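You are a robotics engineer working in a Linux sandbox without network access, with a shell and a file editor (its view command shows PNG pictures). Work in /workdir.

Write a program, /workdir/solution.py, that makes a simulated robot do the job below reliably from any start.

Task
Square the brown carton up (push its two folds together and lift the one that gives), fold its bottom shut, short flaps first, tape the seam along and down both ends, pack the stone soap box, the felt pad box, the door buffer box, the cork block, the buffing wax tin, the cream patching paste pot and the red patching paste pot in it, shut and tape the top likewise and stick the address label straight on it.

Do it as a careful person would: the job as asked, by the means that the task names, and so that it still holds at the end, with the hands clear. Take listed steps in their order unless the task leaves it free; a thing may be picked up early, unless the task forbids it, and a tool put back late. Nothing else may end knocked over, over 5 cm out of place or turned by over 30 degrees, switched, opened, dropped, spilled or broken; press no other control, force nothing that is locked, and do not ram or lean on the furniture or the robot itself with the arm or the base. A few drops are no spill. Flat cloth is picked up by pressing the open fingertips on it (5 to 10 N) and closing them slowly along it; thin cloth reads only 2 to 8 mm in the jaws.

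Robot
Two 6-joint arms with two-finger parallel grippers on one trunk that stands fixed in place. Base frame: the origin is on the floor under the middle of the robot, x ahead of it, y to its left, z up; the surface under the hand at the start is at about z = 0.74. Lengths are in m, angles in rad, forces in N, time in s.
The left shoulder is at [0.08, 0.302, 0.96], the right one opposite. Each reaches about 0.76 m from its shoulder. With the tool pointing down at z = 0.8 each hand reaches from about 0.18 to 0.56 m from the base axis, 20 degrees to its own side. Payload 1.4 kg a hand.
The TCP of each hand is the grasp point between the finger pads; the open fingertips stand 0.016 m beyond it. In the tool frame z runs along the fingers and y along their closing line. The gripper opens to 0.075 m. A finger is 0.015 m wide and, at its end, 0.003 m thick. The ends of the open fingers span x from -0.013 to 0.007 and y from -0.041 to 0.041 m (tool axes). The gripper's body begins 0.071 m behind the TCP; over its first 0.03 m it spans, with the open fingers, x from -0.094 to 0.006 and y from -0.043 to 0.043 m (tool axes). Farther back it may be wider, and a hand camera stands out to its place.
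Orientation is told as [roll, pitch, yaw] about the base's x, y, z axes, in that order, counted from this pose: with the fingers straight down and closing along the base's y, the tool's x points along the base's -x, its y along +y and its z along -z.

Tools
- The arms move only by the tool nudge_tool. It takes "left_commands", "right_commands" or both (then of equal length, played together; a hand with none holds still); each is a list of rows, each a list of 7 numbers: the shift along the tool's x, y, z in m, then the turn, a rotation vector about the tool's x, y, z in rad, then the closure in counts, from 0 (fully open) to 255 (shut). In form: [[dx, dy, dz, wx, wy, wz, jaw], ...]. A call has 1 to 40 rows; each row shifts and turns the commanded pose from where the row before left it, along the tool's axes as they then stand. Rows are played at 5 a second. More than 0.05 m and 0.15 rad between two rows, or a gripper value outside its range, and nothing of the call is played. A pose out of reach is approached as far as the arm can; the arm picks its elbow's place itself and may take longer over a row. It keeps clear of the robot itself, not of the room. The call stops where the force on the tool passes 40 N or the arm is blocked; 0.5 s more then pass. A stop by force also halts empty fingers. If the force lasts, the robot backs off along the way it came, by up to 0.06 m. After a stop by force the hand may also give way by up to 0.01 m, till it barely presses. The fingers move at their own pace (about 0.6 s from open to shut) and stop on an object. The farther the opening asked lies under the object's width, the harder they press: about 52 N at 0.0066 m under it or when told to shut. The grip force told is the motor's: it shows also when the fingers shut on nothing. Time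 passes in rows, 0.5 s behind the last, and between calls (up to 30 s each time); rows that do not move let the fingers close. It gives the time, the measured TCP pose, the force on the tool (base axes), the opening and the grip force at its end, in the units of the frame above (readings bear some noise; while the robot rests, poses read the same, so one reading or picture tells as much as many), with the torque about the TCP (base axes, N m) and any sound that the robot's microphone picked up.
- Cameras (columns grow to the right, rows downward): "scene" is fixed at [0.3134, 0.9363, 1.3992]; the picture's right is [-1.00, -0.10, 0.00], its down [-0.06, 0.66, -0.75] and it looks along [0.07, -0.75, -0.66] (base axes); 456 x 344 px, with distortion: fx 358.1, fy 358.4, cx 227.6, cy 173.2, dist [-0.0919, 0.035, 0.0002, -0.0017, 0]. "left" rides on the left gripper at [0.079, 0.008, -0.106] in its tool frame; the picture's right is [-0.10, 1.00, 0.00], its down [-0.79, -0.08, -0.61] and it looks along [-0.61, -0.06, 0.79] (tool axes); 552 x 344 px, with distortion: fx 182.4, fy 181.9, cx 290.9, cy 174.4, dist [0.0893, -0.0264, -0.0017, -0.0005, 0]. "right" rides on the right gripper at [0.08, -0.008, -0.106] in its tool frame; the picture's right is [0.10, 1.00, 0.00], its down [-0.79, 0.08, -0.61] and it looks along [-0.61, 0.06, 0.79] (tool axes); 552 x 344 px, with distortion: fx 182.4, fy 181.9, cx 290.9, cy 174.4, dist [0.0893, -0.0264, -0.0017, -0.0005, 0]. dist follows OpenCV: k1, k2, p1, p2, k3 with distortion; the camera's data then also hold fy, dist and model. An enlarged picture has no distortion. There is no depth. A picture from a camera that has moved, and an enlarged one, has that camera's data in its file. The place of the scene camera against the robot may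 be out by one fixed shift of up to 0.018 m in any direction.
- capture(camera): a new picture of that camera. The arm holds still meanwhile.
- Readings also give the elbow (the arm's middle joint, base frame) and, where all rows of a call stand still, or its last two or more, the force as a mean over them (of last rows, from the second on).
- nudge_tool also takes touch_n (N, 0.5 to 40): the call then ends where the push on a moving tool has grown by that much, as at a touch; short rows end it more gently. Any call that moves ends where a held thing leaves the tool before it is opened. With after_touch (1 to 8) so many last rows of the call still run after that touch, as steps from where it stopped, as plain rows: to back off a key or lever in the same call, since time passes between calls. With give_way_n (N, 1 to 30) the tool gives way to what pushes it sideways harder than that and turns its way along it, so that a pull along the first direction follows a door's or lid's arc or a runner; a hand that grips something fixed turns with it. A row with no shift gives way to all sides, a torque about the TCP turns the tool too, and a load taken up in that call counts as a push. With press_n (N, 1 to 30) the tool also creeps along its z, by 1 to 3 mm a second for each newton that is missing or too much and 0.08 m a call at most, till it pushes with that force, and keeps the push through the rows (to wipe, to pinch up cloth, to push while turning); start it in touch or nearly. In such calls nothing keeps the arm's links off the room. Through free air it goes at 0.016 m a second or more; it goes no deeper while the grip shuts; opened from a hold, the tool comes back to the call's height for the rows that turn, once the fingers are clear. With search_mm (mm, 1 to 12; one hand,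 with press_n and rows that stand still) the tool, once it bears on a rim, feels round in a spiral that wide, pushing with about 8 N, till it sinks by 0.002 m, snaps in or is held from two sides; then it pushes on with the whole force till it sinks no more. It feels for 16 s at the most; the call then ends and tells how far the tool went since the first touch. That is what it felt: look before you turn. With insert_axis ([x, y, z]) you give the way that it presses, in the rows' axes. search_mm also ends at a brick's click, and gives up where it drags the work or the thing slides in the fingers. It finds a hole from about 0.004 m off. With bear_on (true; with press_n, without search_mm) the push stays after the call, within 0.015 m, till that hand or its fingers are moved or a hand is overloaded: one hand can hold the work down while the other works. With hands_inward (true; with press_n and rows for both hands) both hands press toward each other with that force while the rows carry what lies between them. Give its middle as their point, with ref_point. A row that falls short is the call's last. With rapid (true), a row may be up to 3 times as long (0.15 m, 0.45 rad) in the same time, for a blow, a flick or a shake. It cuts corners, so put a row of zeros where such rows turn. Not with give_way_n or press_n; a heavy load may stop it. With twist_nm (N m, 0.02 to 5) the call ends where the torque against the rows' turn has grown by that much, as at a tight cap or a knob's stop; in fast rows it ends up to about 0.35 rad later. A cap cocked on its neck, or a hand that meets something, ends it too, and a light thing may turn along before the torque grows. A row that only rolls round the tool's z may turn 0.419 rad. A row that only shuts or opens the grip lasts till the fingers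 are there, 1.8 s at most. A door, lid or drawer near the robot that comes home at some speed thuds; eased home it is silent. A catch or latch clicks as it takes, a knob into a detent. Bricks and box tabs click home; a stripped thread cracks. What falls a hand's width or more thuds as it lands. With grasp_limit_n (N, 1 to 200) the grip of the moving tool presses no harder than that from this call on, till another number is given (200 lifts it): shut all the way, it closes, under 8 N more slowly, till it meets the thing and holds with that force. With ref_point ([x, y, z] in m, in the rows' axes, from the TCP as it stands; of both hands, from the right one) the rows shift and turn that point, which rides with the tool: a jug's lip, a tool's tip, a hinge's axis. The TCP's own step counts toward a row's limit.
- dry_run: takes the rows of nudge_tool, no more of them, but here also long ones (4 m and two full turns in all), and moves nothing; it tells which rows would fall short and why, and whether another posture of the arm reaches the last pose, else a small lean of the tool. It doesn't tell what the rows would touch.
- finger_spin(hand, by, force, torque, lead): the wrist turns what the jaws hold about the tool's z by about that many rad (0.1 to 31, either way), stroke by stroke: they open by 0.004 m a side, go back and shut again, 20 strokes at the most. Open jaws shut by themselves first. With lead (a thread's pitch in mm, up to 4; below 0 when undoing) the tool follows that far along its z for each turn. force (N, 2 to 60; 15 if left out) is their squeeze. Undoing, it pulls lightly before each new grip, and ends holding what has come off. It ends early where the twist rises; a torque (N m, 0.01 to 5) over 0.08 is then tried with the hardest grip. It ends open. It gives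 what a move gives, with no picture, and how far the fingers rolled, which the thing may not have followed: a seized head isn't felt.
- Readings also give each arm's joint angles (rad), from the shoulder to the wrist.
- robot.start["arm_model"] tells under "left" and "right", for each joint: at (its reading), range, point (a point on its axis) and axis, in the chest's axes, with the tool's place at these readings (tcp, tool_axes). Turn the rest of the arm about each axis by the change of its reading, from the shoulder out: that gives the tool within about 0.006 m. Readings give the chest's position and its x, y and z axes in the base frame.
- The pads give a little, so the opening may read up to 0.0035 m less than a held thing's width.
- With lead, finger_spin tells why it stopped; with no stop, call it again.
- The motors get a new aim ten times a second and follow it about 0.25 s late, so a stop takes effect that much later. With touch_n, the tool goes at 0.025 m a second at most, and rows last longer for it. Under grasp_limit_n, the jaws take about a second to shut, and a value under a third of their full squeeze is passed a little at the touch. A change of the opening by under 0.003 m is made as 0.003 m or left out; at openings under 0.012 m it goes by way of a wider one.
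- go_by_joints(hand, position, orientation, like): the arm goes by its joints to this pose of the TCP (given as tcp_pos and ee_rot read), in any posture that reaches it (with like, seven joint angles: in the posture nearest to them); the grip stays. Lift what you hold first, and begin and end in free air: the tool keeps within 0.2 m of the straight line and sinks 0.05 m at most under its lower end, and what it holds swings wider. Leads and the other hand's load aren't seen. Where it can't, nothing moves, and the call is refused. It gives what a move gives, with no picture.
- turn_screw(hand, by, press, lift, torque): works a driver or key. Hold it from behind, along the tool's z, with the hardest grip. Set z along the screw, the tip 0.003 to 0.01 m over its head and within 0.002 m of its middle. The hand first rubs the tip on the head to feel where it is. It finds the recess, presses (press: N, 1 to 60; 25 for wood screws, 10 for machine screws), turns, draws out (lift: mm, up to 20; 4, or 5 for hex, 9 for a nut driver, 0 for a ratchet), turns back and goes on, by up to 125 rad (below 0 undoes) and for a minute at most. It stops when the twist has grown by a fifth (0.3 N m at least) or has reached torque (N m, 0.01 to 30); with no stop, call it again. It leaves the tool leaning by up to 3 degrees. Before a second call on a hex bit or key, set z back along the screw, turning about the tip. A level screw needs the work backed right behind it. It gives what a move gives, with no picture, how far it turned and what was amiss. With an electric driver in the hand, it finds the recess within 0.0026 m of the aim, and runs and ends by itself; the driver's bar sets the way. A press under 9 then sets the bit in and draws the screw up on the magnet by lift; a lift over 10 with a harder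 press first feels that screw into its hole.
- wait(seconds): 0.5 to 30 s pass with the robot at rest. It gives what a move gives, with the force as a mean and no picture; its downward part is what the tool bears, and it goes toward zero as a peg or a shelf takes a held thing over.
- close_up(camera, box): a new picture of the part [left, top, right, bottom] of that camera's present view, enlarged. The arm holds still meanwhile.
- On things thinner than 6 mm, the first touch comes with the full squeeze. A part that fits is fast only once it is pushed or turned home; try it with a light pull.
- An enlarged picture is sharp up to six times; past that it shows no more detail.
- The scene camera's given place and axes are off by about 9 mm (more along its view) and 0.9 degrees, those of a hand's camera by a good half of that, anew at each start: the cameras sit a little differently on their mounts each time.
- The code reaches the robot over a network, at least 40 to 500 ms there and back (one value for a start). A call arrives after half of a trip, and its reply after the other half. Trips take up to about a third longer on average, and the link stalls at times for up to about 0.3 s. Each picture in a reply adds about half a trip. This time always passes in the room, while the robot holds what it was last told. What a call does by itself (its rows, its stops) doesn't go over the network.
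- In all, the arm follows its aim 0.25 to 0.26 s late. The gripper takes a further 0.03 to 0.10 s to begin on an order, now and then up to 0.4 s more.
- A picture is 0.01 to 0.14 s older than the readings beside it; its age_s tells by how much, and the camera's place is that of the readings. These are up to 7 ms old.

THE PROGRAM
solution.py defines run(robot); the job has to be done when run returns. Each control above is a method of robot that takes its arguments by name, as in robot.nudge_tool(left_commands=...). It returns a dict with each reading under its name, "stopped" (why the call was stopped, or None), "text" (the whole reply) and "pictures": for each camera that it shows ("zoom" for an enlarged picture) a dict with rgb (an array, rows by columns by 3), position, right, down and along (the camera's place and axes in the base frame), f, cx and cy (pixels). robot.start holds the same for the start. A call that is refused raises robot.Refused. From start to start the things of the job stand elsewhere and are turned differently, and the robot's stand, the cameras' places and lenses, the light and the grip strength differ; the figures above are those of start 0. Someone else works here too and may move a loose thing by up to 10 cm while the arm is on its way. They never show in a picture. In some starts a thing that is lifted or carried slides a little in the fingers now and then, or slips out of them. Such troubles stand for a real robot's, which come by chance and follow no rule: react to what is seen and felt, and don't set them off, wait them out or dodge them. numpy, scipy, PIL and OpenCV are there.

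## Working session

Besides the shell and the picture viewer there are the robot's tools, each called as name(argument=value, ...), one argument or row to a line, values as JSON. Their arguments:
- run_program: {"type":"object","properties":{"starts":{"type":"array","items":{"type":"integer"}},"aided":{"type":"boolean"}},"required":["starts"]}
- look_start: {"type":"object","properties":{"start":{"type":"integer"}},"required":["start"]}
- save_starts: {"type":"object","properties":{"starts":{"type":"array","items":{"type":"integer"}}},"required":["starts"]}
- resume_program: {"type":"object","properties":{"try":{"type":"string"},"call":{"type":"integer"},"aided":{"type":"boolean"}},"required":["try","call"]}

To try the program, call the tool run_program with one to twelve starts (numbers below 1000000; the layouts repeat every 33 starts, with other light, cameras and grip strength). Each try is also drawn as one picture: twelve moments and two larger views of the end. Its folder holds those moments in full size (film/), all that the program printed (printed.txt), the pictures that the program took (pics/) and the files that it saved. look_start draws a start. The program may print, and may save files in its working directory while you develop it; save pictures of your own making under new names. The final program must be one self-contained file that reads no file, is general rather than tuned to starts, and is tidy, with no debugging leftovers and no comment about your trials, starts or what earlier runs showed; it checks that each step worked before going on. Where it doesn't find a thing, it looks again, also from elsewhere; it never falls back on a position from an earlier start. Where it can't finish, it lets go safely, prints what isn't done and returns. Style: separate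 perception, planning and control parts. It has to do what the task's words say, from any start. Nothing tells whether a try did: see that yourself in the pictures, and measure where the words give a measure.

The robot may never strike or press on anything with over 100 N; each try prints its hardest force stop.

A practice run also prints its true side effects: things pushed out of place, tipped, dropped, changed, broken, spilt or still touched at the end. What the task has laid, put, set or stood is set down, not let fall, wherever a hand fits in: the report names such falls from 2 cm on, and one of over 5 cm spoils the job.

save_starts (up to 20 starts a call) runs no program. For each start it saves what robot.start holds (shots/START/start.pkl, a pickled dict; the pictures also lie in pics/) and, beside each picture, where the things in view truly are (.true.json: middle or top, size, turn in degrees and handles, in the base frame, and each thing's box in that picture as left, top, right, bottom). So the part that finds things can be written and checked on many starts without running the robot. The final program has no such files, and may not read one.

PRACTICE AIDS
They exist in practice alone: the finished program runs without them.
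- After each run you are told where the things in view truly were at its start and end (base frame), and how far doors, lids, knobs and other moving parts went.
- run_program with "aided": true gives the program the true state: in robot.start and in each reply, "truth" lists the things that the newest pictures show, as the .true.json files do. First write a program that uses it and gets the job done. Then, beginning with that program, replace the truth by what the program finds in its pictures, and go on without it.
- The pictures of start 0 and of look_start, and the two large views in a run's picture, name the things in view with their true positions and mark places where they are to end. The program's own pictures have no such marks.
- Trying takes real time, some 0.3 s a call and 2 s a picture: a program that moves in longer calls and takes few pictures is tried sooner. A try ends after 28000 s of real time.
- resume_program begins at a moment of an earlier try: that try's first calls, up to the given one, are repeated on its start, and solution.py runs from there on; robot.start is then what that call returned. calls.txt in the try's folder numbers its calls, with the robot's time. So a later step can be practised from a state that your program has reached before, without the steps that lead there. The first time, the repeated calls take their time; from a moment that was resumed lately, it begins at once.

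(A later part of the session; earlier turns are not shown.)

```bash
cd /workdir; cat src/00_head.py src/10_geometry.py src/20_control.py
```

```text
"""Square a flat carton up, shut and tape its bottom, pack it, shut and tape its top and label it.

The file has five parts:
  geometry    small helpers, the arm's kinematics and the sizes of the things
  control     moving the two soft arms to true poses, and taking pictures
  perception  calibrating the arms on the bench's grain and finding the things in pictures
  planning    hand poses for each step and free places on the bench
  the job     the steps in their order, each checked before the next
"""
import itertools

import cv2
import numpy as np
from scipy.spatial.transform import Rotation

# ======================================================================================================================
# Geometry
# ======================================================================================================================

X, Y, Z = np.eye(3)
ZERO = np.zeros(3)
HANDS = ('left', 'right')
SIDE = {'left': 1.0, 'right': -1.0}
BENCH = 0.74

# The arm: joint ranges, link lengths, and the TCP as seen from the wrist's centre (tool axes).
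LIMITS = np.array([[-2.583, 3.019], [-1.535, 2.059], [0.035, 3.054], [-1.535, 1.535], [0.035, 3.106], [-2.059, 2.059]])
UPPER, FORE, FORE_RISE, WRIST = 0.264, float(np.hypot(0.245, 0.06)), float(np.arctan2(0.06, 0.245)), 0.074
HAND = np.array([0.044, 0.0, 0.1663])
TIP = np.array([0.0, 0.0, 0.016])
OPEN = 0.075
DOWN = np.diag([-1.0, 1.0, -1.0])


def rad(degrees):
    return np.radians(degrees)


def sind(degrees):
    return np.sin(np.radians(degrees))


def cosd(degrees):
    return np.cos(np.radians(degrees))


def tand(degrees):
    return np.tan(np.radians(degrees))


def wrap(degrees, period=360.0):
    return (degrees + period / 2) % period - period / 2


def norm(v):
    return float(np.linalg.norm(v))


def unit(v):
    v = np.asarray(v, float)
    return v / np.linalg.norm(v)


def cross(a, b):
    return np.array([a[1] * b[2] - a[2] * b[1], a[2] * b[0] - a[0] * b[2], a[0] * b[1] - a[1] * b[0]])


def about_x(angle):
    c, s = np.cos(angle), np.sin(angle)
    return np.array([[1, 0, 0], [0, c, -s], [0, s, c]])


def about_y(angle):
    c, s = np.cos(angle), np.sin(angle)
    return np.array([[c, 0, s], [0, 1, 0], [-s, 0, c]])


def about_z(angle):
    c, s = np.cos(angle), np.sin(angle)
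    return np.array([[c, -s, 0], [s, c, 0], [0, 0, 1]])


def turned(vector):
    return Rotation.from_rotvec(vector).as_matrix()


def rotvec(matrix):
    return Rotation.from_matrix(matrix).as_rotvec()


def heading(degrees):
    return np.array([cosd(degrees), sind(degrees), 0.0])


def bearing(v):
    return float(np.degrees(np.arctan2(v[1], v[0])))


def at_height(point, z):
    return np.array([point[0], point[1], z])


def facing(yaw=0.0, pitch=0.0, roll=0.0, spin=0.0):
    """Tool axes from degrees: fingers down, then pitched along the heading yaw and rolled to its left."""
    return about_z(rad(yaw)) @ about_y(-rad(pitch)) @ about_x(rad(roll)) @ about_z(rad(spin)) @ DOWN


def pointing(along, camera_side):
    """Tool axes with the fingers along one direction and the camera as near to another as can be."""
    z = unit(along)
    x = unit(camera_side - z * (z @ camera_side))
    return np.column_stack([x, cross(z, x), z])


def with_point(point, axes, local=TIP):
    """The tool pose that puts a point of the tool (by default the fingertips' middle) on a point of the room."""
    return np.asarray(point, float) - axes @ local, axes


def shifted(pose, by):
    return pose[0] + by, pose[1]


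def between(a, b, part):
    return a[0] + (b[0] - a[0]) * part, turned(rotvec(b[1] @ a[1].T) * part) @ a[1]


def shoulder_of(hand):
    return np.array([0.06, 0.3 * SIDE[hand], 0.96])


def chain(hand, q):
    """The pivots and axes of the six joints, and the tool pose."""
    s = SIDE[hand]
    base = about_z(-s * q[0])
    shoulder = shoulder_of(hand) + base[:, 0] * 0.02
    elbow = shoulder + (base @ about_y(q[1]))[:, 2] * UPPER
    wrist = elbow + base @ about_y(q[1] + q[2] - np.pi / 2) @ [0.245, 0, 0.06]
    pitched = base @ about_y(q[1] + q[2] + q[3] - np.pi / 2)
    centre = wrist + pitched[:, 0] * WRIST
    swung = pitched @ about_z(s * (q[4] - np.pi / 2))
    axes = swung @ about_x(-s * q[5]) @ np.array([[0, 0, 1.0], [0, 1, 0], [-1, 0, 0]])
    pivots = np.array([shoulder_of(hand), shoulder, elbow, wrist, centre, centre])
    joint_axes = np.array([-s * Z, base[:, 1], base[:, 1], base[:, 1], s * pitched[:, 2], -s * swung[:, 0]])
    return pivots, joint_axes, (centre + axes @ HAND, axes)


def solve_arm(hand, pose):
    """Elbow-up joint angles for a tool pose, and their least margin to a limit (below zero: out of reach)."""
    s = SIDE[hand]
    centre = pose[0] - pose[1] @ HAND - shoulder_of(hand)
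    yaw = np.arctan2(centre[1], centre[0])
    local = about_z(-yaw) @ pose[1]
    swing = np.arcsin(np.clip(local[1, 2], -1, 1))
    pitch = np.arctan2(-local[2, 2], local[0, 2])
    if pitch < -np.pi / 2:
        pitch += 2 * np.pi
    rest = (about_y(pitch) @ about_z(swing)).T @ local
    out = np.hypot(centre[0], centre[1]) - 0.02 - WRIST * np.cos(pitch)
    up = centre[2] + WRIST * np.sin(pitch)
    slack = UPPER + FORE - np.hypot(out, up)
    span = np.clip(np.hypot(out, up), 0.03, UPPER + FORE - 1e-6)
    lift = np.arctan2(out, up) - np.arccos((UPPER ** 2 + span ** 2 - FORE ** 2) / (2 * UPPER * span))
    bend = np.pi - np.arccos((UPPER ** 2 + FORE ** 2 - span ** 2) / (2 * UPPER * FORE)) + FORE_RISE
    q = np.array([-s * yaw, lift, bend, pitch - lift - bend + np.pi / 2, np.pi / 2 + s * swing,
                  -s * np.arctan2(rest[2, 1], rest[1, 1])])
    return q, float(min(np.min(q - LIMITS[:, 0]), np.min(LIMITS[:, 1] - q), slack * 10))


def reach_margin(hand, pose):
    return solve_arm(hand, pose)[1]


def joint_torques(hand, q, loads=()):
    """The moment about each joint of the arm's own weight, and that of forces [(force, tool point)] it exerts."""
    pivots, joint_axes, (tcp, axes) = chain(hand, q)
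    masses = [(1, 1.47, (pivots[1] + pivots[2]) / 2), (2, 0.98, (pivots[2] + pivots[3]) / 2),
              (3, 0.47, (pivots[3] + pivots[4]) / 2), (4, 0.4, pivots[4] + axes[:, 2] * 0.02),
              (5, 0.7, pivots[4] + axes @ [0.01, 0, 0.09])]
    weight = np.zeros(6)
    for j in range(1, 6):
        lever = sum(mass * (middle - pivots[j]) for link, mass, middle in masses if link >= j)
        weight[j] = 9.81 * (lever[0] * joint_axes[j][1] - lever[1] * joint_axes[j][0])
    exerted = np.zeros(6)
    for force, point in loads:
        exerted += np.cross(joint_axes, tcp + axes @ point - pivots) @ force
    return weight, exerted


def hand_hull(opening=OPEN):
    """Points round the fingers, the gripper's body and the camera (tool axes)."""
    half = opening / 2
    points = []
    for s in (-1, 1):
        points += [[0, s * (half + 0.003), 0.016], [-0.04, s * (half + 0.012), -0.02], [0.006, s * (half + 0.012), -0.02],
                   [0.006, s * (half + 0.028), -0.055], [-0.089, s * (half + 0.028), -0.059],
                   [0.006, s * 0.043, -0.089], [-0.094, s * 0.043, -0.089], [-0.115, s * 0.03, -0.12],
                   [0.075, s * 0.02, -0.109], [0.101, s * 0.02, -0.115], [0.101, s * 0.02, -0.139]]
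    return np.array(points)


# ======================================================================================================================
# Control
# ======================================================================================================================

FRICTION_LAG = rad([0.25, 0.8, 0.75, 0.6, 0.62, 0.55])      # how far each motor trails its aim
MOTOR_STIFFNESS = np.array([80, 80, 80, 10, 10, 10.0])      # N m / rad
FULL_GRIP = 200


class Trouble(Exception):
    """A step that didn't work and couldn't be put right."""


class View:
    """One picture with its camera's lens and place."""

    def __init__(self, picture, camera):
        self.camera = camera
        self.rgb = np.ascontiguousarray(picture['rgb'])
        self.position = np.array(picture['position'], float)
        u, _, v = np.linalg.svd(np.array([picture['right'], picture['down'], picture['along']], float).T)
        self.axes = u @ v
        self.lens = np.array([[picture['f'], 0, picture['cx']], [0, picture.get('fy', picture['f']), picture['cy']],
                              [0, 0, 1.0]])
        self.distortion = np.array(picture.get('dist', np.zeros(5)), float)
        self.joints = self.loads = self.opening = None

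    def pixels(self, local):
        depth = np.maximum(local[..., 2], 1e-4)
        x, y = local[..., 0] / depth, local[..., 1] / depth
        r2 = np.minimum(x * x + y * y, 3.6)
        k1, k2, p1, p2, k3 = self.distortion
        gain = 1 + r2 * (k1 + r2 * (k2 + r2 * k3))
        u = x * gain + 2 * p1 * x * y + p2 * (r2 + 2 * x * x)
        v = y * gain + p1 * (r2 + 2 * y * y) + 2 * p2 * x * y
        return np.stack([self.lens[0, 0] * u + self.lens[0, 2], self.lens[1, 1] * v + self.lens[1, 2]], -1)

    def project(self, points):
        return self.pixels((np.asarray(points, float) - self.position) @ self.axes)

    def local_rays(self, pixels):
        pixels = np.asarray(pixels, float).reshape(-1, 1, 2)
        flat = cv2.undistortPointsIter(pixels, self.lens, self.distortion, None, None, (3, 30, 1e-8)).reshape(-1, 2)
        return np.column_stack([flat, np.ones(len(flat))])

    def on_level(self, pixels, z):
        rays = self.local_rays(pixels) @ self.axes.T
        return self.position + rays * ((z - self.position[2]) / rays[:, 2])[:, None]

    def sample(self, points, image=None, smooth=cv2.INTER_LINEAR):
        """The picture (or an image of its size) at a 2-D array of points of the room; zero outside the view."""
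        pixels = self.project(points).astype(np.float32)
        pixels[(points - self.position) @ self.axes[:, 2] < 0.01] = -10
        return cv2.remap(self.rgb if image is None else image, pixels[..., 0], pixels[..., 1], smooth)


class Arm:
    """One arm: how its readings differ from the truth, and what it was last told."""

    def __init__(self, hand, start):
        self.hand = hand
        self.offset = np.zeros(6)
        self.give = rad([0.1, 0.1, 0.3, 0.2, 0.2, 0.2])
        self.play = np.zeros(6)
        self.aim = self.read_pose(start)
        camera = View(start['pictures'][hand], hand)
        self.mount = self.aim[1].T @ (camera.position - self.aim[0]), self.aim[1].T @ camera.axes
        self.goal = self.aim
        self.lag, self.trim = np.zeros(6), np.zeros(6)
        self.opening = OPEN
        self.push, self.push_point = ZERO, TIP
        self.carried = []

    def read_pose(self, reply):
        axes = Rotation.from_euler('xyz', reply[self.hand + '_ee_rot']).as_matrix() @ DOWN
        return np.array(reply[self.hand + '_tcp_pos'], float), axes

    def read_joints(self, reply):
        return (solve_arm(self.hand, self.read_pose(reply))[0] + np.delete(reply[self.hand + '_joint angles'], 2)) / 2

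    def loads(self):
        return [(self.push, self.push_point)] + self.carried

    def bending(self, q, loads):
        """True joint angles less the read ones, and the torque that the loads ask of the motors."""
        weight, exerted = joint_torques(self.hand, q, loads)
        moment = weight - exerted
        return self.offset + self.give * moment + self.play * np.tanh(moment / 0.05), exerted

    def true_pose(self, q, loads):
        return chain(self.hand, q + self.bending(q, loads)[0])[2]

    def place_camera(self, view):
        position, axes = self.true_pose(view.joints, view.loads)
        view.position, view.axes = position + axes @ self.mount[0], axes @ self.mount[1]

    def row_to(self, pose):
        """The nudge_tool row that brings the tool to a true pose, allowing for sag, friction and the loads."""
        q = solve_arm(self.hand, pose)[0]
        self.lag = np.clip(self.lag + (q - solve_arm(self.hand, self.goal)[0]) / 0.003, -1, 1)
        bending, exerted = self.bending(q, self.loads())
        aim = q - bending + self.lag * FRICTION_LAG + self.trim + exerted / MOTOR_STIFFNESS
        position, axes = chain(self.hand, np.clip(aim, LIMITS[:, 0] + 0.015, LIMITS[:, 1] - 0.015))[2]
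        shift, turn = self.aim[1].T @ (position - self.aim[0]), rotvec(self.aim[1].T @ axes)
        part = min(1.0, 0.0495 / (norm(shift) + 1e-9), 0.149 / (norm(turn) + 1e-9))
        shift, turn = shift * part, turn * part
        self.aim = self.aim[0] + self.aim[1] @ shift, self.aim[1] @ turned(turn)
        self.goal = pose
        return [*map(float, shift), *map(float, turn), int(np.clip(round(255 * (1 - self.opening / OPEN)), 0, 255))]


class Path:
    """A way for one hand, row by row; each row is (pose, opening, push)."""

    def __init__(self, arm):
        self.hand = arm.hand
        self.pose, self.opening, self.push = arm.goal, arm.opening, arm.push
        self.rows = []

    def through(self, poses, opening=None, push=None):
        """Rows at these poses, over which the push changes evenly; a new opening is asked for at once."""
        first = self.push
        self.opening = self.opening if opening is None else opening
        self.push = first if push is None else np.asarray(push, float)
        for i, pose in enumerate(poses):
            self.rows.append((pose, self.opening, first + (self.push - first) * (i + 1) / len(poses)))
        self.pose = poses[-1]
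        return self

    def line(self, pose, step=0.03, turn=0.11, rows=1, **changes):
        pose = np.asarray(pose[0], float), pose[1]
        rows = max(rows, int(np.ceil(norm(pose[0] - self.pose[0]) / step)),
                   int(np.ceil(norm(rotvec(pose[1] @ self.pose[1].T)) / turn)))
        return self.through([between(self.pose, pose, (i + 1) / rows) for i in range(rows)], **changes)

    def by(self, shift, **options):
        return self.line(shifted(self.pose, shift), **options)

    def hold(self, rows=1, **changes):
        return self.through([self.pose] * rows, **changes)

    def swing(self, pose, step=0.04, turn=0.135, **changes):
        """Through free air: the TCP goes straight while the wrist turns the way that its joints allow."""
        pose = np.asarray(pose[0], float), pose[1]
        first, last = solve_arm(self.hand, self.pose)[0], solve_arm(self.hand, pose)[0]

        def at(part):
            by_joints = chain(self.hand, first + (last - first) * part)[2]
            straight = self.pose[0] + (pose[0] - self.pose[0]) * part
            for blend in (1.0, 0.66, 0.33):
                found = by_joints[0] + (straight - by_joints[0]) * blend, by_joints[1]
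                if reach_margin(self.hand, found) > 0.04:
                    return found
            return by_joints

        marks = [self.pose] + [at(part) for part in np.linspace(0, 1, 25)[1:-1]] + [pose]
        cost = np.cumsum([0] + [max(norm(b[0] - a[0]) / step, norm(rotvec(b[1] @ a[1].T)) / turn, 1e-6)
                                for a, b in zip(marks, marks[1:])])
        rows = int(np.ceil(cost[-1]))
        places = np.interp(np.arange(1, rows + 1) / rows * cost[-1], cost, np.arange(len(marks)))
        lower = np.minimum(places.astype(int), len(marks) - 2)
        return self.through([between(marks[i], marks[i + 1], place - i) for i, place in zip(lower, places)], **changes)


class Rig:
    """The robot, spoken to in true poses."""

    def __init__(self, robot):
        self.robot = robot
        self.reply = robot.start
        self.arms = {hand: Arm(hand, robot.start) for hand in HANDS}
        self.lenses = {camera: View(picture, camera) for camera, picture in robot.start['pictures'].items()}
        self.stop = None

    def call(self, tool, **arguments):
        reply = getattr(self.robot, tool)(**arguments)
        if 'left_tcp_pos' in reply:
            self.reply = reply
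        return reply

    def pose(self, hand):
        arm = self.arms[hand]
        return arm.true_pose(arm.read_joints(self.reply), arm.loads())

    def miss(self, hand):
        """Where the fingertips are, less where they are meant to be."""
        now, goal = self.pose(hand), self.arms[hand].goal
        return now[0] + now[1] @ TIP - goal[0] - goal[1] @ TIP

    def width(self, hand):
        return self.reply[hand + '_gripper_width']

    def path(self, hand):
        return Path(self.arms[hand])

    def play(self, *paths, **options):
        """Play the paths together. Returns False where they were cut short, with the reason in self.stop."""
        self.stop = None
        length = max(len(path.rows) for path in paths) + 1
        calls = int(np.ceil(length / 40))
        for rows in np.array_split(np.arange(length), calls):
            commands = {}
            for path in paths:
                arm = self.arms[path.hand]
                commands[path.hand + '_commands'] = out = []
                for i in rows:
                    pose, arm.opening, arm.push = path.rows[min(i, len(path.rows) - 1)]
                    out.append(arm.row_to(pose))
            reply = self.call('nudge_tool', **commands, **options)
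            short = [text for key, text in reply.items() if 'out of reach' in key]
            if reply['stopped'] or short:
                self.stop = reply['stopped'] or 'out of reach: ' + str(short[0])
                for path in paths:
                    self.start_afresh(path.hand)
                return False
        return True

    def start_afresh(self, hand):
        """After a call that was cut short, the robot's aim is where the hand stands."""
        arm = self.arms[hand]
        arm.aim, arm.push = arm.read_pose(self.reply), ZERO
        arm.lag, arm.trim = np.zeros(6), np.zeros(6)
        arm.goal = self.pose(hand)

    def settle(self, *hands, tolerance=0.002, tries=2):
        """In free air: correct what is left between the pose asked for and the pose read."""
        for _ in range(tries):
            off = [hand for hand in hands if norm(self.miss(hand)) > tolerance]
            if not off:
                return
            for hand in off:
                arm = self.arms[hand]
                error = solve_arm(hand, arm.goal)[0] - solve_arm(hand, self.pose(hand))[0]
                large = np.abs(error) > 0.002
                arm.trim = arm.trim + np.where(large & (np.sign(error) * arm.lag > 0.9), 0.8 * error, 0)
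                arm.lag = np.where(large, np.sign(error), arm.lag)
            self.play(*[self.path(hand).hold() for hand in off])

    def wait(self, seconds):
        self.call('wait', seconds=seconds)

    def look(self, camera, box=None):
        """A new picture, or an enlarged part [left, top, right, bottom] of the camera's view."""
        if box is None:
            view = View(self.call('capture', camera=camera)['pictures'][camera], camera)
        else:
            view = View(self.call('close_up', camera=camera, box=[int(v) for v in box])['pictures']['zoom'], camera)
        if camera in HANDS:
            arm = self.arms[camera]
            view.joints, view.loads, view.opening = arm.read_joints(self.reply), arm.loads(), self.width(camera)
            arm.place_camera(view)
        return view
```

```bash
cd /workdir; cat dev/dbg.py dev/build.py dev/gen_cal.py; echo ------; cat dev/calib_study.py dev/calib_fit.py
```

```text
import time,pickle,os,sys,json,traceback
import job
from job import *
np.set_printoptions(precision=4,suppress=True,linewidth=200)
_log=[None]
def log(*a):
    if _log[0] is None: _log[0]=open('log.txt','a')
    print(*a,file=_log[0],flush=True)
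class D: n=0;T={};all=[];tag='';keep=True;verbose=False
_call=Rig.call;_look=Rig.look;_play=Rig.play
def note(r):
    for t in r.get('truth',[]):
        D.T[t['name'].replace('brown carton ','')]=dict(t,n=D.n)
    if 'truth' in r: D.all=r['truth']
def call(s,tool,**k):
    r=_call(s,tool,**k);D.n+=1;note(r);return r
def look(s,camera,box=None):
    v=_look(s,camera,box)
    if D.keep:
        os.makedirs('v',exist_ok=True);nm=f"v/{D.n:03d}_{camera[0]}{'z' if box is not None else ''}_{sys._getframe(1).f_code.co_name[:12]}"
        cv2.imwrite(nm+'.png',v.rgb[...,::-1]);pickle.dump((v,D.all),open(nm+'.pkl','wb'));v.name=nm
    return v
def play(s,*paths,**k):
    for p in paths:
        m=min(reach_margin(p.hand,r[0]) for r in p.rows)
        if m<0: log('  !! margin',p.hand,round(m,2),[np.degrees(solve_arm(p.hand,r[0])[0]).round() for r in p.rows if reach_margin(p.hand,r[0])==m][0])
    ok=_play(s,*paths,**k)
    fr=sys._getframe(1)
    if not ok: log(f'  STOP #{D.n} {fr.f_code.co_name}:{fr.f_lineno}',s.stop[:150])
    if D.verbose: show(s,f'{fr.f_code.co_name}:{fr.f_lineno}',[p.hand for p in paths],True)
    return ok
Rig.call=call;Rig.look=look;Rig.play=play
def state():
    o=[]
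    for k,t in D.T.items():
        if t['n']>=D.n and 'now' in t and (abs(t['now'])>2.5 or 'wall' in k): o.append(f"{''.join(w[0] for w in k.split())}={t['now']:.0f}")
    t=D.T.get('brown carton')
    if t and t['n']>=D.n: o.append(f"|{t['centre']} y{t['yaw']:.0f} t{t['tilt']}")
    return ' '.join(sorted(o))
def show(g,tag='',hands=HANDS,st=True):
    o=f"#{D.n} t={g.reply['clock']:.0f} {tag}"
    for h in hands:
        p,R=g.pose(h)
        o+=f" {h[0].upper()}{p.round(3).tolist()} e{(g.miss(h)*1000).round().astype(int).tolist()} F{np.round(g.reply[h+'_wrist_force']).astype(int).tolist()} w{g.width(h)*1000:.0f}"
    log((o+(' '+state() if st else '')).replace(', ',','))
def ckpt(obj,name):
    g=obj if isinstance(obj,Rig) else obj.rig
    rb,rp=g.robot,g.reply;g.robot=None;g.reply={k:v for k,v in rp.items() if k!='pictures'}
    pickle.dump((obj,D.n,D.T,D.all),open(f'ck_{name}.pkl','wb'));g.robot,g.reply=rb,rp
    log('CKPT',name,'call',D.n,'t',rp['clock'])
def restore(robot,path):
    obj,D.n,D.T,D.all=pickle.load(open('/workdir/runs/'+path,'rb'))
    (obj if isinstance(obj,Rig) else obj.rig).robot=robot
    return obj
import glob,sys
src=''.join(open(f).read() for f in sorted(glob.glob('/workdir/src/*.py')))
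open('/workdir/dev/job.py','w').write(src.rstrip()+'\n')
if 'final' in sys.argv: open('/workdir/solution.py','w').write(src.rstrip()+'\n')
from dbg import *
rng=np.random.default_rng(3)
def pts(h,P):
    piv=chain(h,solve_arm(h,P)[0])[0]
    return np.vstack([P[0]+hand_hull()@P[1].T,piv[2:5],(piv[2]+piv[3])/2])
def ok(h,P,m=0.15):
    p=pts(h,P)
    if reach_margin(h,P)<m or p[:,2].min()<0.85 or p[:,0].max()>0.575: return False
    q=p[:22]
    if (q[:,0]<0.2).any(): return False
    return True
def cand(h,mid):
    s=SIDE[h]
    while True:
        p=np.array([rng.uniform(.28,.55),s*(rng.uniform(-0.12,0.15) if mid else rng.uniform(.25,.52)),rng.uniform(.86,1.03)])
        yaw=bearing(p-shoulder_of(h))
        R=facing(yaw,rng.uniform(-15,60),rng.uniform(-45,45),rng.uniform(-110,110))
        if R[2,2]<-0.55 and ok(h,(p,R)):
            cam=p+R@[0.08,0,-0.106];d=R@unit([-0.2,0,1]);t=cam+d*(0.74-cam[2])/d[2]
            if 0.38<t[0]<0.68 and abs(t[1])<0.55: return p,R
class A: pass
def mk(h,P):
    a=A();a.hand=h;a.goal=P;a.opening=OPEN;a.push=ZERO;return Path(a)
cur={'left':(np.array([.36,.33,.98]),facing(0,20)),'right':(np.array([.36,-.33,.98]),facing(0,20))};out=[dict(cur)]
for i in range(27):
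    for k in range(2000):
        nx={h:cand(h,(i//3)%3==j) for j,h in enumerate(HANDS)}
        ps={h:mk(h,cur[h]).swing(nx[h]) for h in HANDS};n=max(len(p.rows) for p in ps.values())
        if n>22: continue
        good=all(ok(h,r[0],0.03) for h in HANDS for r in ps[h].rows)
        if good and min(np.linalg.norm(pts('left',ps['left'].rows[min(j,len(ps['left'].rows)-1)][0])[:,None]-pts('right',ps['right'].rows[min(j,len(ps['right'].rows)-1)][0])[None],axis=2).min() for j in range(n))>0.14: break
    cur=nx;out.append(dict(cur));print(i,k,n,end='; ')
pickle.dump(out,open('calposes.pkl','wb'))
------
import pickle,sys,itertools
from cam0 import *
from scipy.optimize import least_squares
from scipy.sparse import lil_matrix
np.set_printoptions(precision=2,suppress=True,linewidth=170)
d=sys.argv[1]
start,shots=pickle.load(open(d+'/shots.pkl','rb'))
X0,X1,Y0,Y1,RES=0.2,0.85,-0.75,0.75,0.001
sift=cv2.SIFT_create(contrastThreshold=0.015)
V=[];F=[]
for h,pic,r,cmd in shots:
    v=View(pic);V.append(v)
    hsv=cv2.cvtColor(v.rgb,cv2.COLOR_RGB2HSV)
    m=(cv2.GaussianBlur(v.rgb.max(2),(0,0),1)>110).astype(np.uint8)*255
    m=cv2.erode(m,np.ones((7,7),np.uint8),borderValue=0)
    o=v.ortho(0.74,X0,X1,Y0,Y1,RES,interp=cv2.INTER_CUBIC);mo=v.ortho(0.74,X0,X1,Y0,Y1,RES,m)
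    xs=X1-np.arange(o.shape[0])*RES;ys=Y1-np.arange(o.shape[1])*RES
    dist=np.hypot(xs[:,None]-v.p[0],ys[None]-v.p[1])
    mo[dist>1.3*(v.p[2]-.74)]=0
    for t in start['truth']:
        if 'centre' in t:
            rad=0.05 if 'carton' not in t['name'] else 0.1
            if 'gun' in t['name']: rad=0.0
            cv2.circle(mo,(int((Y1-t['centre'][1])/RES),int((X1-t['centre'][0])/RES)),int(rad/RES),0,-1)
    kp,de=sift.detectAndCompute(o[...,2].copy(),(mo>200).astype(np.uint8))
    kp=[k for k in kp if k.size<20]
    for k in kp: k.angle=0
    kp=list({k.pt:k for k in kp}.values())
    kp,de=sift.compute(o[...,2].copy(),kp)
    P=np.array([[X1-k.pt[1]*RES,Y1-k.pt[0]*RES,0.74] for k in kp]).reshape(-1,3)
    F.append((P,de,v.local(v.project(P)) if len(P) else None))
M=[]
for i,j in itertools.combinations(range(len(V)),2):
    if len(F[i][0])<10 or len(F[j][0])<10: continue
    D=np.linalg.norm(F[i][0][:,None]-F[j][0][None],axis=2)
    a,b=F[i][1],F[j][1]
    E=np.sqrt(np.maximum((a*a).sum(1)[:,None]+(b*b).sum(1)[None]-2*a@b.T,0));E[D>0.07]=1e4
    o=np.argsort(E,1);ii=np.arange(len(E))
    ok=(E[ii,o[:,0]]<0.75*E[ii,o[:,1]])&(E[ii,o[:,0]]<280)
    if ok.sum()<12: continue
    a,b=ii[ok],o[ok,0]
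    H,inl=cv2.findHomography(F[i][0][a,:2],F[j][0][b,:2],cv2.RANSAC,0.0012)
    if H is None or inl.sum()<12: continue
    inl=inl.ravel()>0
    sel=np.random.permutation(inl.sum())[:25]
    M.append((i,j,F[i][2][a[inl]][sel],F[j][2][b[inl]][sel]))
print(len(M),'pairs',np.bincount([m[0] for m in M]+[m[1] for m in M],minlength=len(V)))
pickle.dump((M,[(h,View({k:v for k,v in pic.items() if k!='rgb'}),r,cmd) for h,pic,r,cmd in shots],start),open(d+'/matches.pkl','wb'))
import pickle,sys
from cam0 import *
from scipy.optimize import least_squares
from scipy.sparse import lil_matrix
np.set_printoptions(precision=2,suppress=True,linewidth=170)
def grav(h,q):
    sh,el,wr,ce,tcp,R,ax=arm_chain(h,q)
    piv=[sh,sh,el,wr,ce,ce]
    ms=[(1,1.47,(sh+el)/2),(2,0.98,(el+wr)/2),(3,.47,(wr+ce)/2),(4,.4,ce+R[:,2]*.02),(5,.7,ce+R[:,2]*.09+R[:,0]*0.01)]
    return np.array([sum(np.cross(c-piv[j],[0,0,-9.81*m])@ax[j] for k,m,c in ms if k>=j) for j in range(6)])
def fit(d,sig_eps=0.5,use_g=True):
    M,S,start=pickle.load(open(d+'/matches.pkl','rb'))
    n=len(S);Q=[];E=[];G=[];H=[]
    for h,v,r,cmd in S:
        p=np.array(r[h+'_tcp_pos']);R=from_rpy(r[h+'_ee_rot'])
        q=np.delete(r[h+'_joint angles'],2);Q.append(q);E.append((R.T@(v.p-p),R.T@v.R));G.append(grav(h,q));H.append(int(h=='right'))
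    Em=[(np.mean([E[i][0] for i in range(n) if H[i]==k],0),Rot.from_matrix([E[i][1] for i in range(n) if H[i]==k]).mean().as_matrix()) for k in (0,1)]
    def poses(x):
        out=[]
        for i in range(n):
            a=x[18*H[i]:18*H[i]+18]
            q=Q[i]+np.radians(a[:6]+a[12:18]*G[i]+x[36+6*i:42+6*i])
            c=arm_chain(S[i][0],q)
            out.append((c[4]+c[5]@(Em[H[i]][0]+a[6:9]*1e-3),c[5]@Rot.from_rotvec(np.radians(a[9:12])).as_matrix()@Em[H[i]][1],c))
        return out
    def res(x):
        T=poses(x);r=[]
        for i,j,a,b in M:
            da=a@T[i][1].T;db=b@T[j][1].T
            r.append(((T[i][0]+da*((.74-T[i][0][2])/da[:,2:]))-(T[j][0]+db*((.74-T[j][0][2])/db[:,2:])))[:,:2].ravel()/0.0007)
        pr=np.r_[[4]*6,[4]*3,[.5]*3,[2 if use_g else 1e-3]*6]
        return np.concatenate(r+[x[:18]/pr,x[18:36]/pr,x[36:]/sig_eps])
    N=36+6*n;m=sum(2*len(a[2]) for a in M)
    J=lil_matrix((m+N,N),dtype=int);k=0
    for i,j,a,b in M:
        for t in (i,j): J[k:k+2*len(a),36+6*t:42+6*t]=1;J[k:k+2*len(a),18*H[t]:18*H[t]+18]=1
        k+=2*len(a)
    for t in range(N): J[m+t,t]=1
    from scipy.optimize._numdiff import approx_derivative,group_columns
    grp=group_columns(J)
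    x=np.zeros(N)
    for it in range(8):
        r=res(x);A=approx_derivative(res,x,'2-point',abs_step=1e-4,sparsity=(J,grp)).toarray()
        w=np.ones(len(r))
        if it>1: w[:m]=1/np.sqrt(1+r[:m]**2)
        A=A*w[:,None];x-=np.linalg.solve(A.T@A,A.T@(r*w))
    r=res(x);sd=np.sqrt(np.diag(np.linalg.inv(A.T@A)))
    print(d,'median res mm',np.median(np.abs(r[:m]))*.7)
    T=poses(x)
    for k in (0,1):
        a=x[18*k:18*k+18];print(' off',a[:6],'cam mm',a[6:9],'deg',a[9:12],'comp',a[12:]);a=sd[18*k:18*k+18];print('   sd',a[:6],a[6:9],a[9:12],a[12:])
        idx=[i for i in range(n) if H[i]==k]
        eps=x[36:].reshape(-1,6)[idx];print('   eps sd',eps.std(0))
        dp=np.array([T[i][2][4]-arm_chain(S[i][0],Q[i])[4] for i in idx])*1e3
        dr=np.degrees([rotvec(T[i][2][5]@arm_chain(S[i][0],Q[i])[5].T) for i in idx])
        print('   tcp err',dp.mean(0),dp.std(0),'rot',dr.mean(0),dr.std(0))
    return x,T,S,Q,G,H
if __name__=='__main__':
    for s in (0,9,17):
        o=fit(f'../runs/005_start{s}');pickle.dump(o,open(f'../runs/005_start{s}/fit.pkl','wb'))
```

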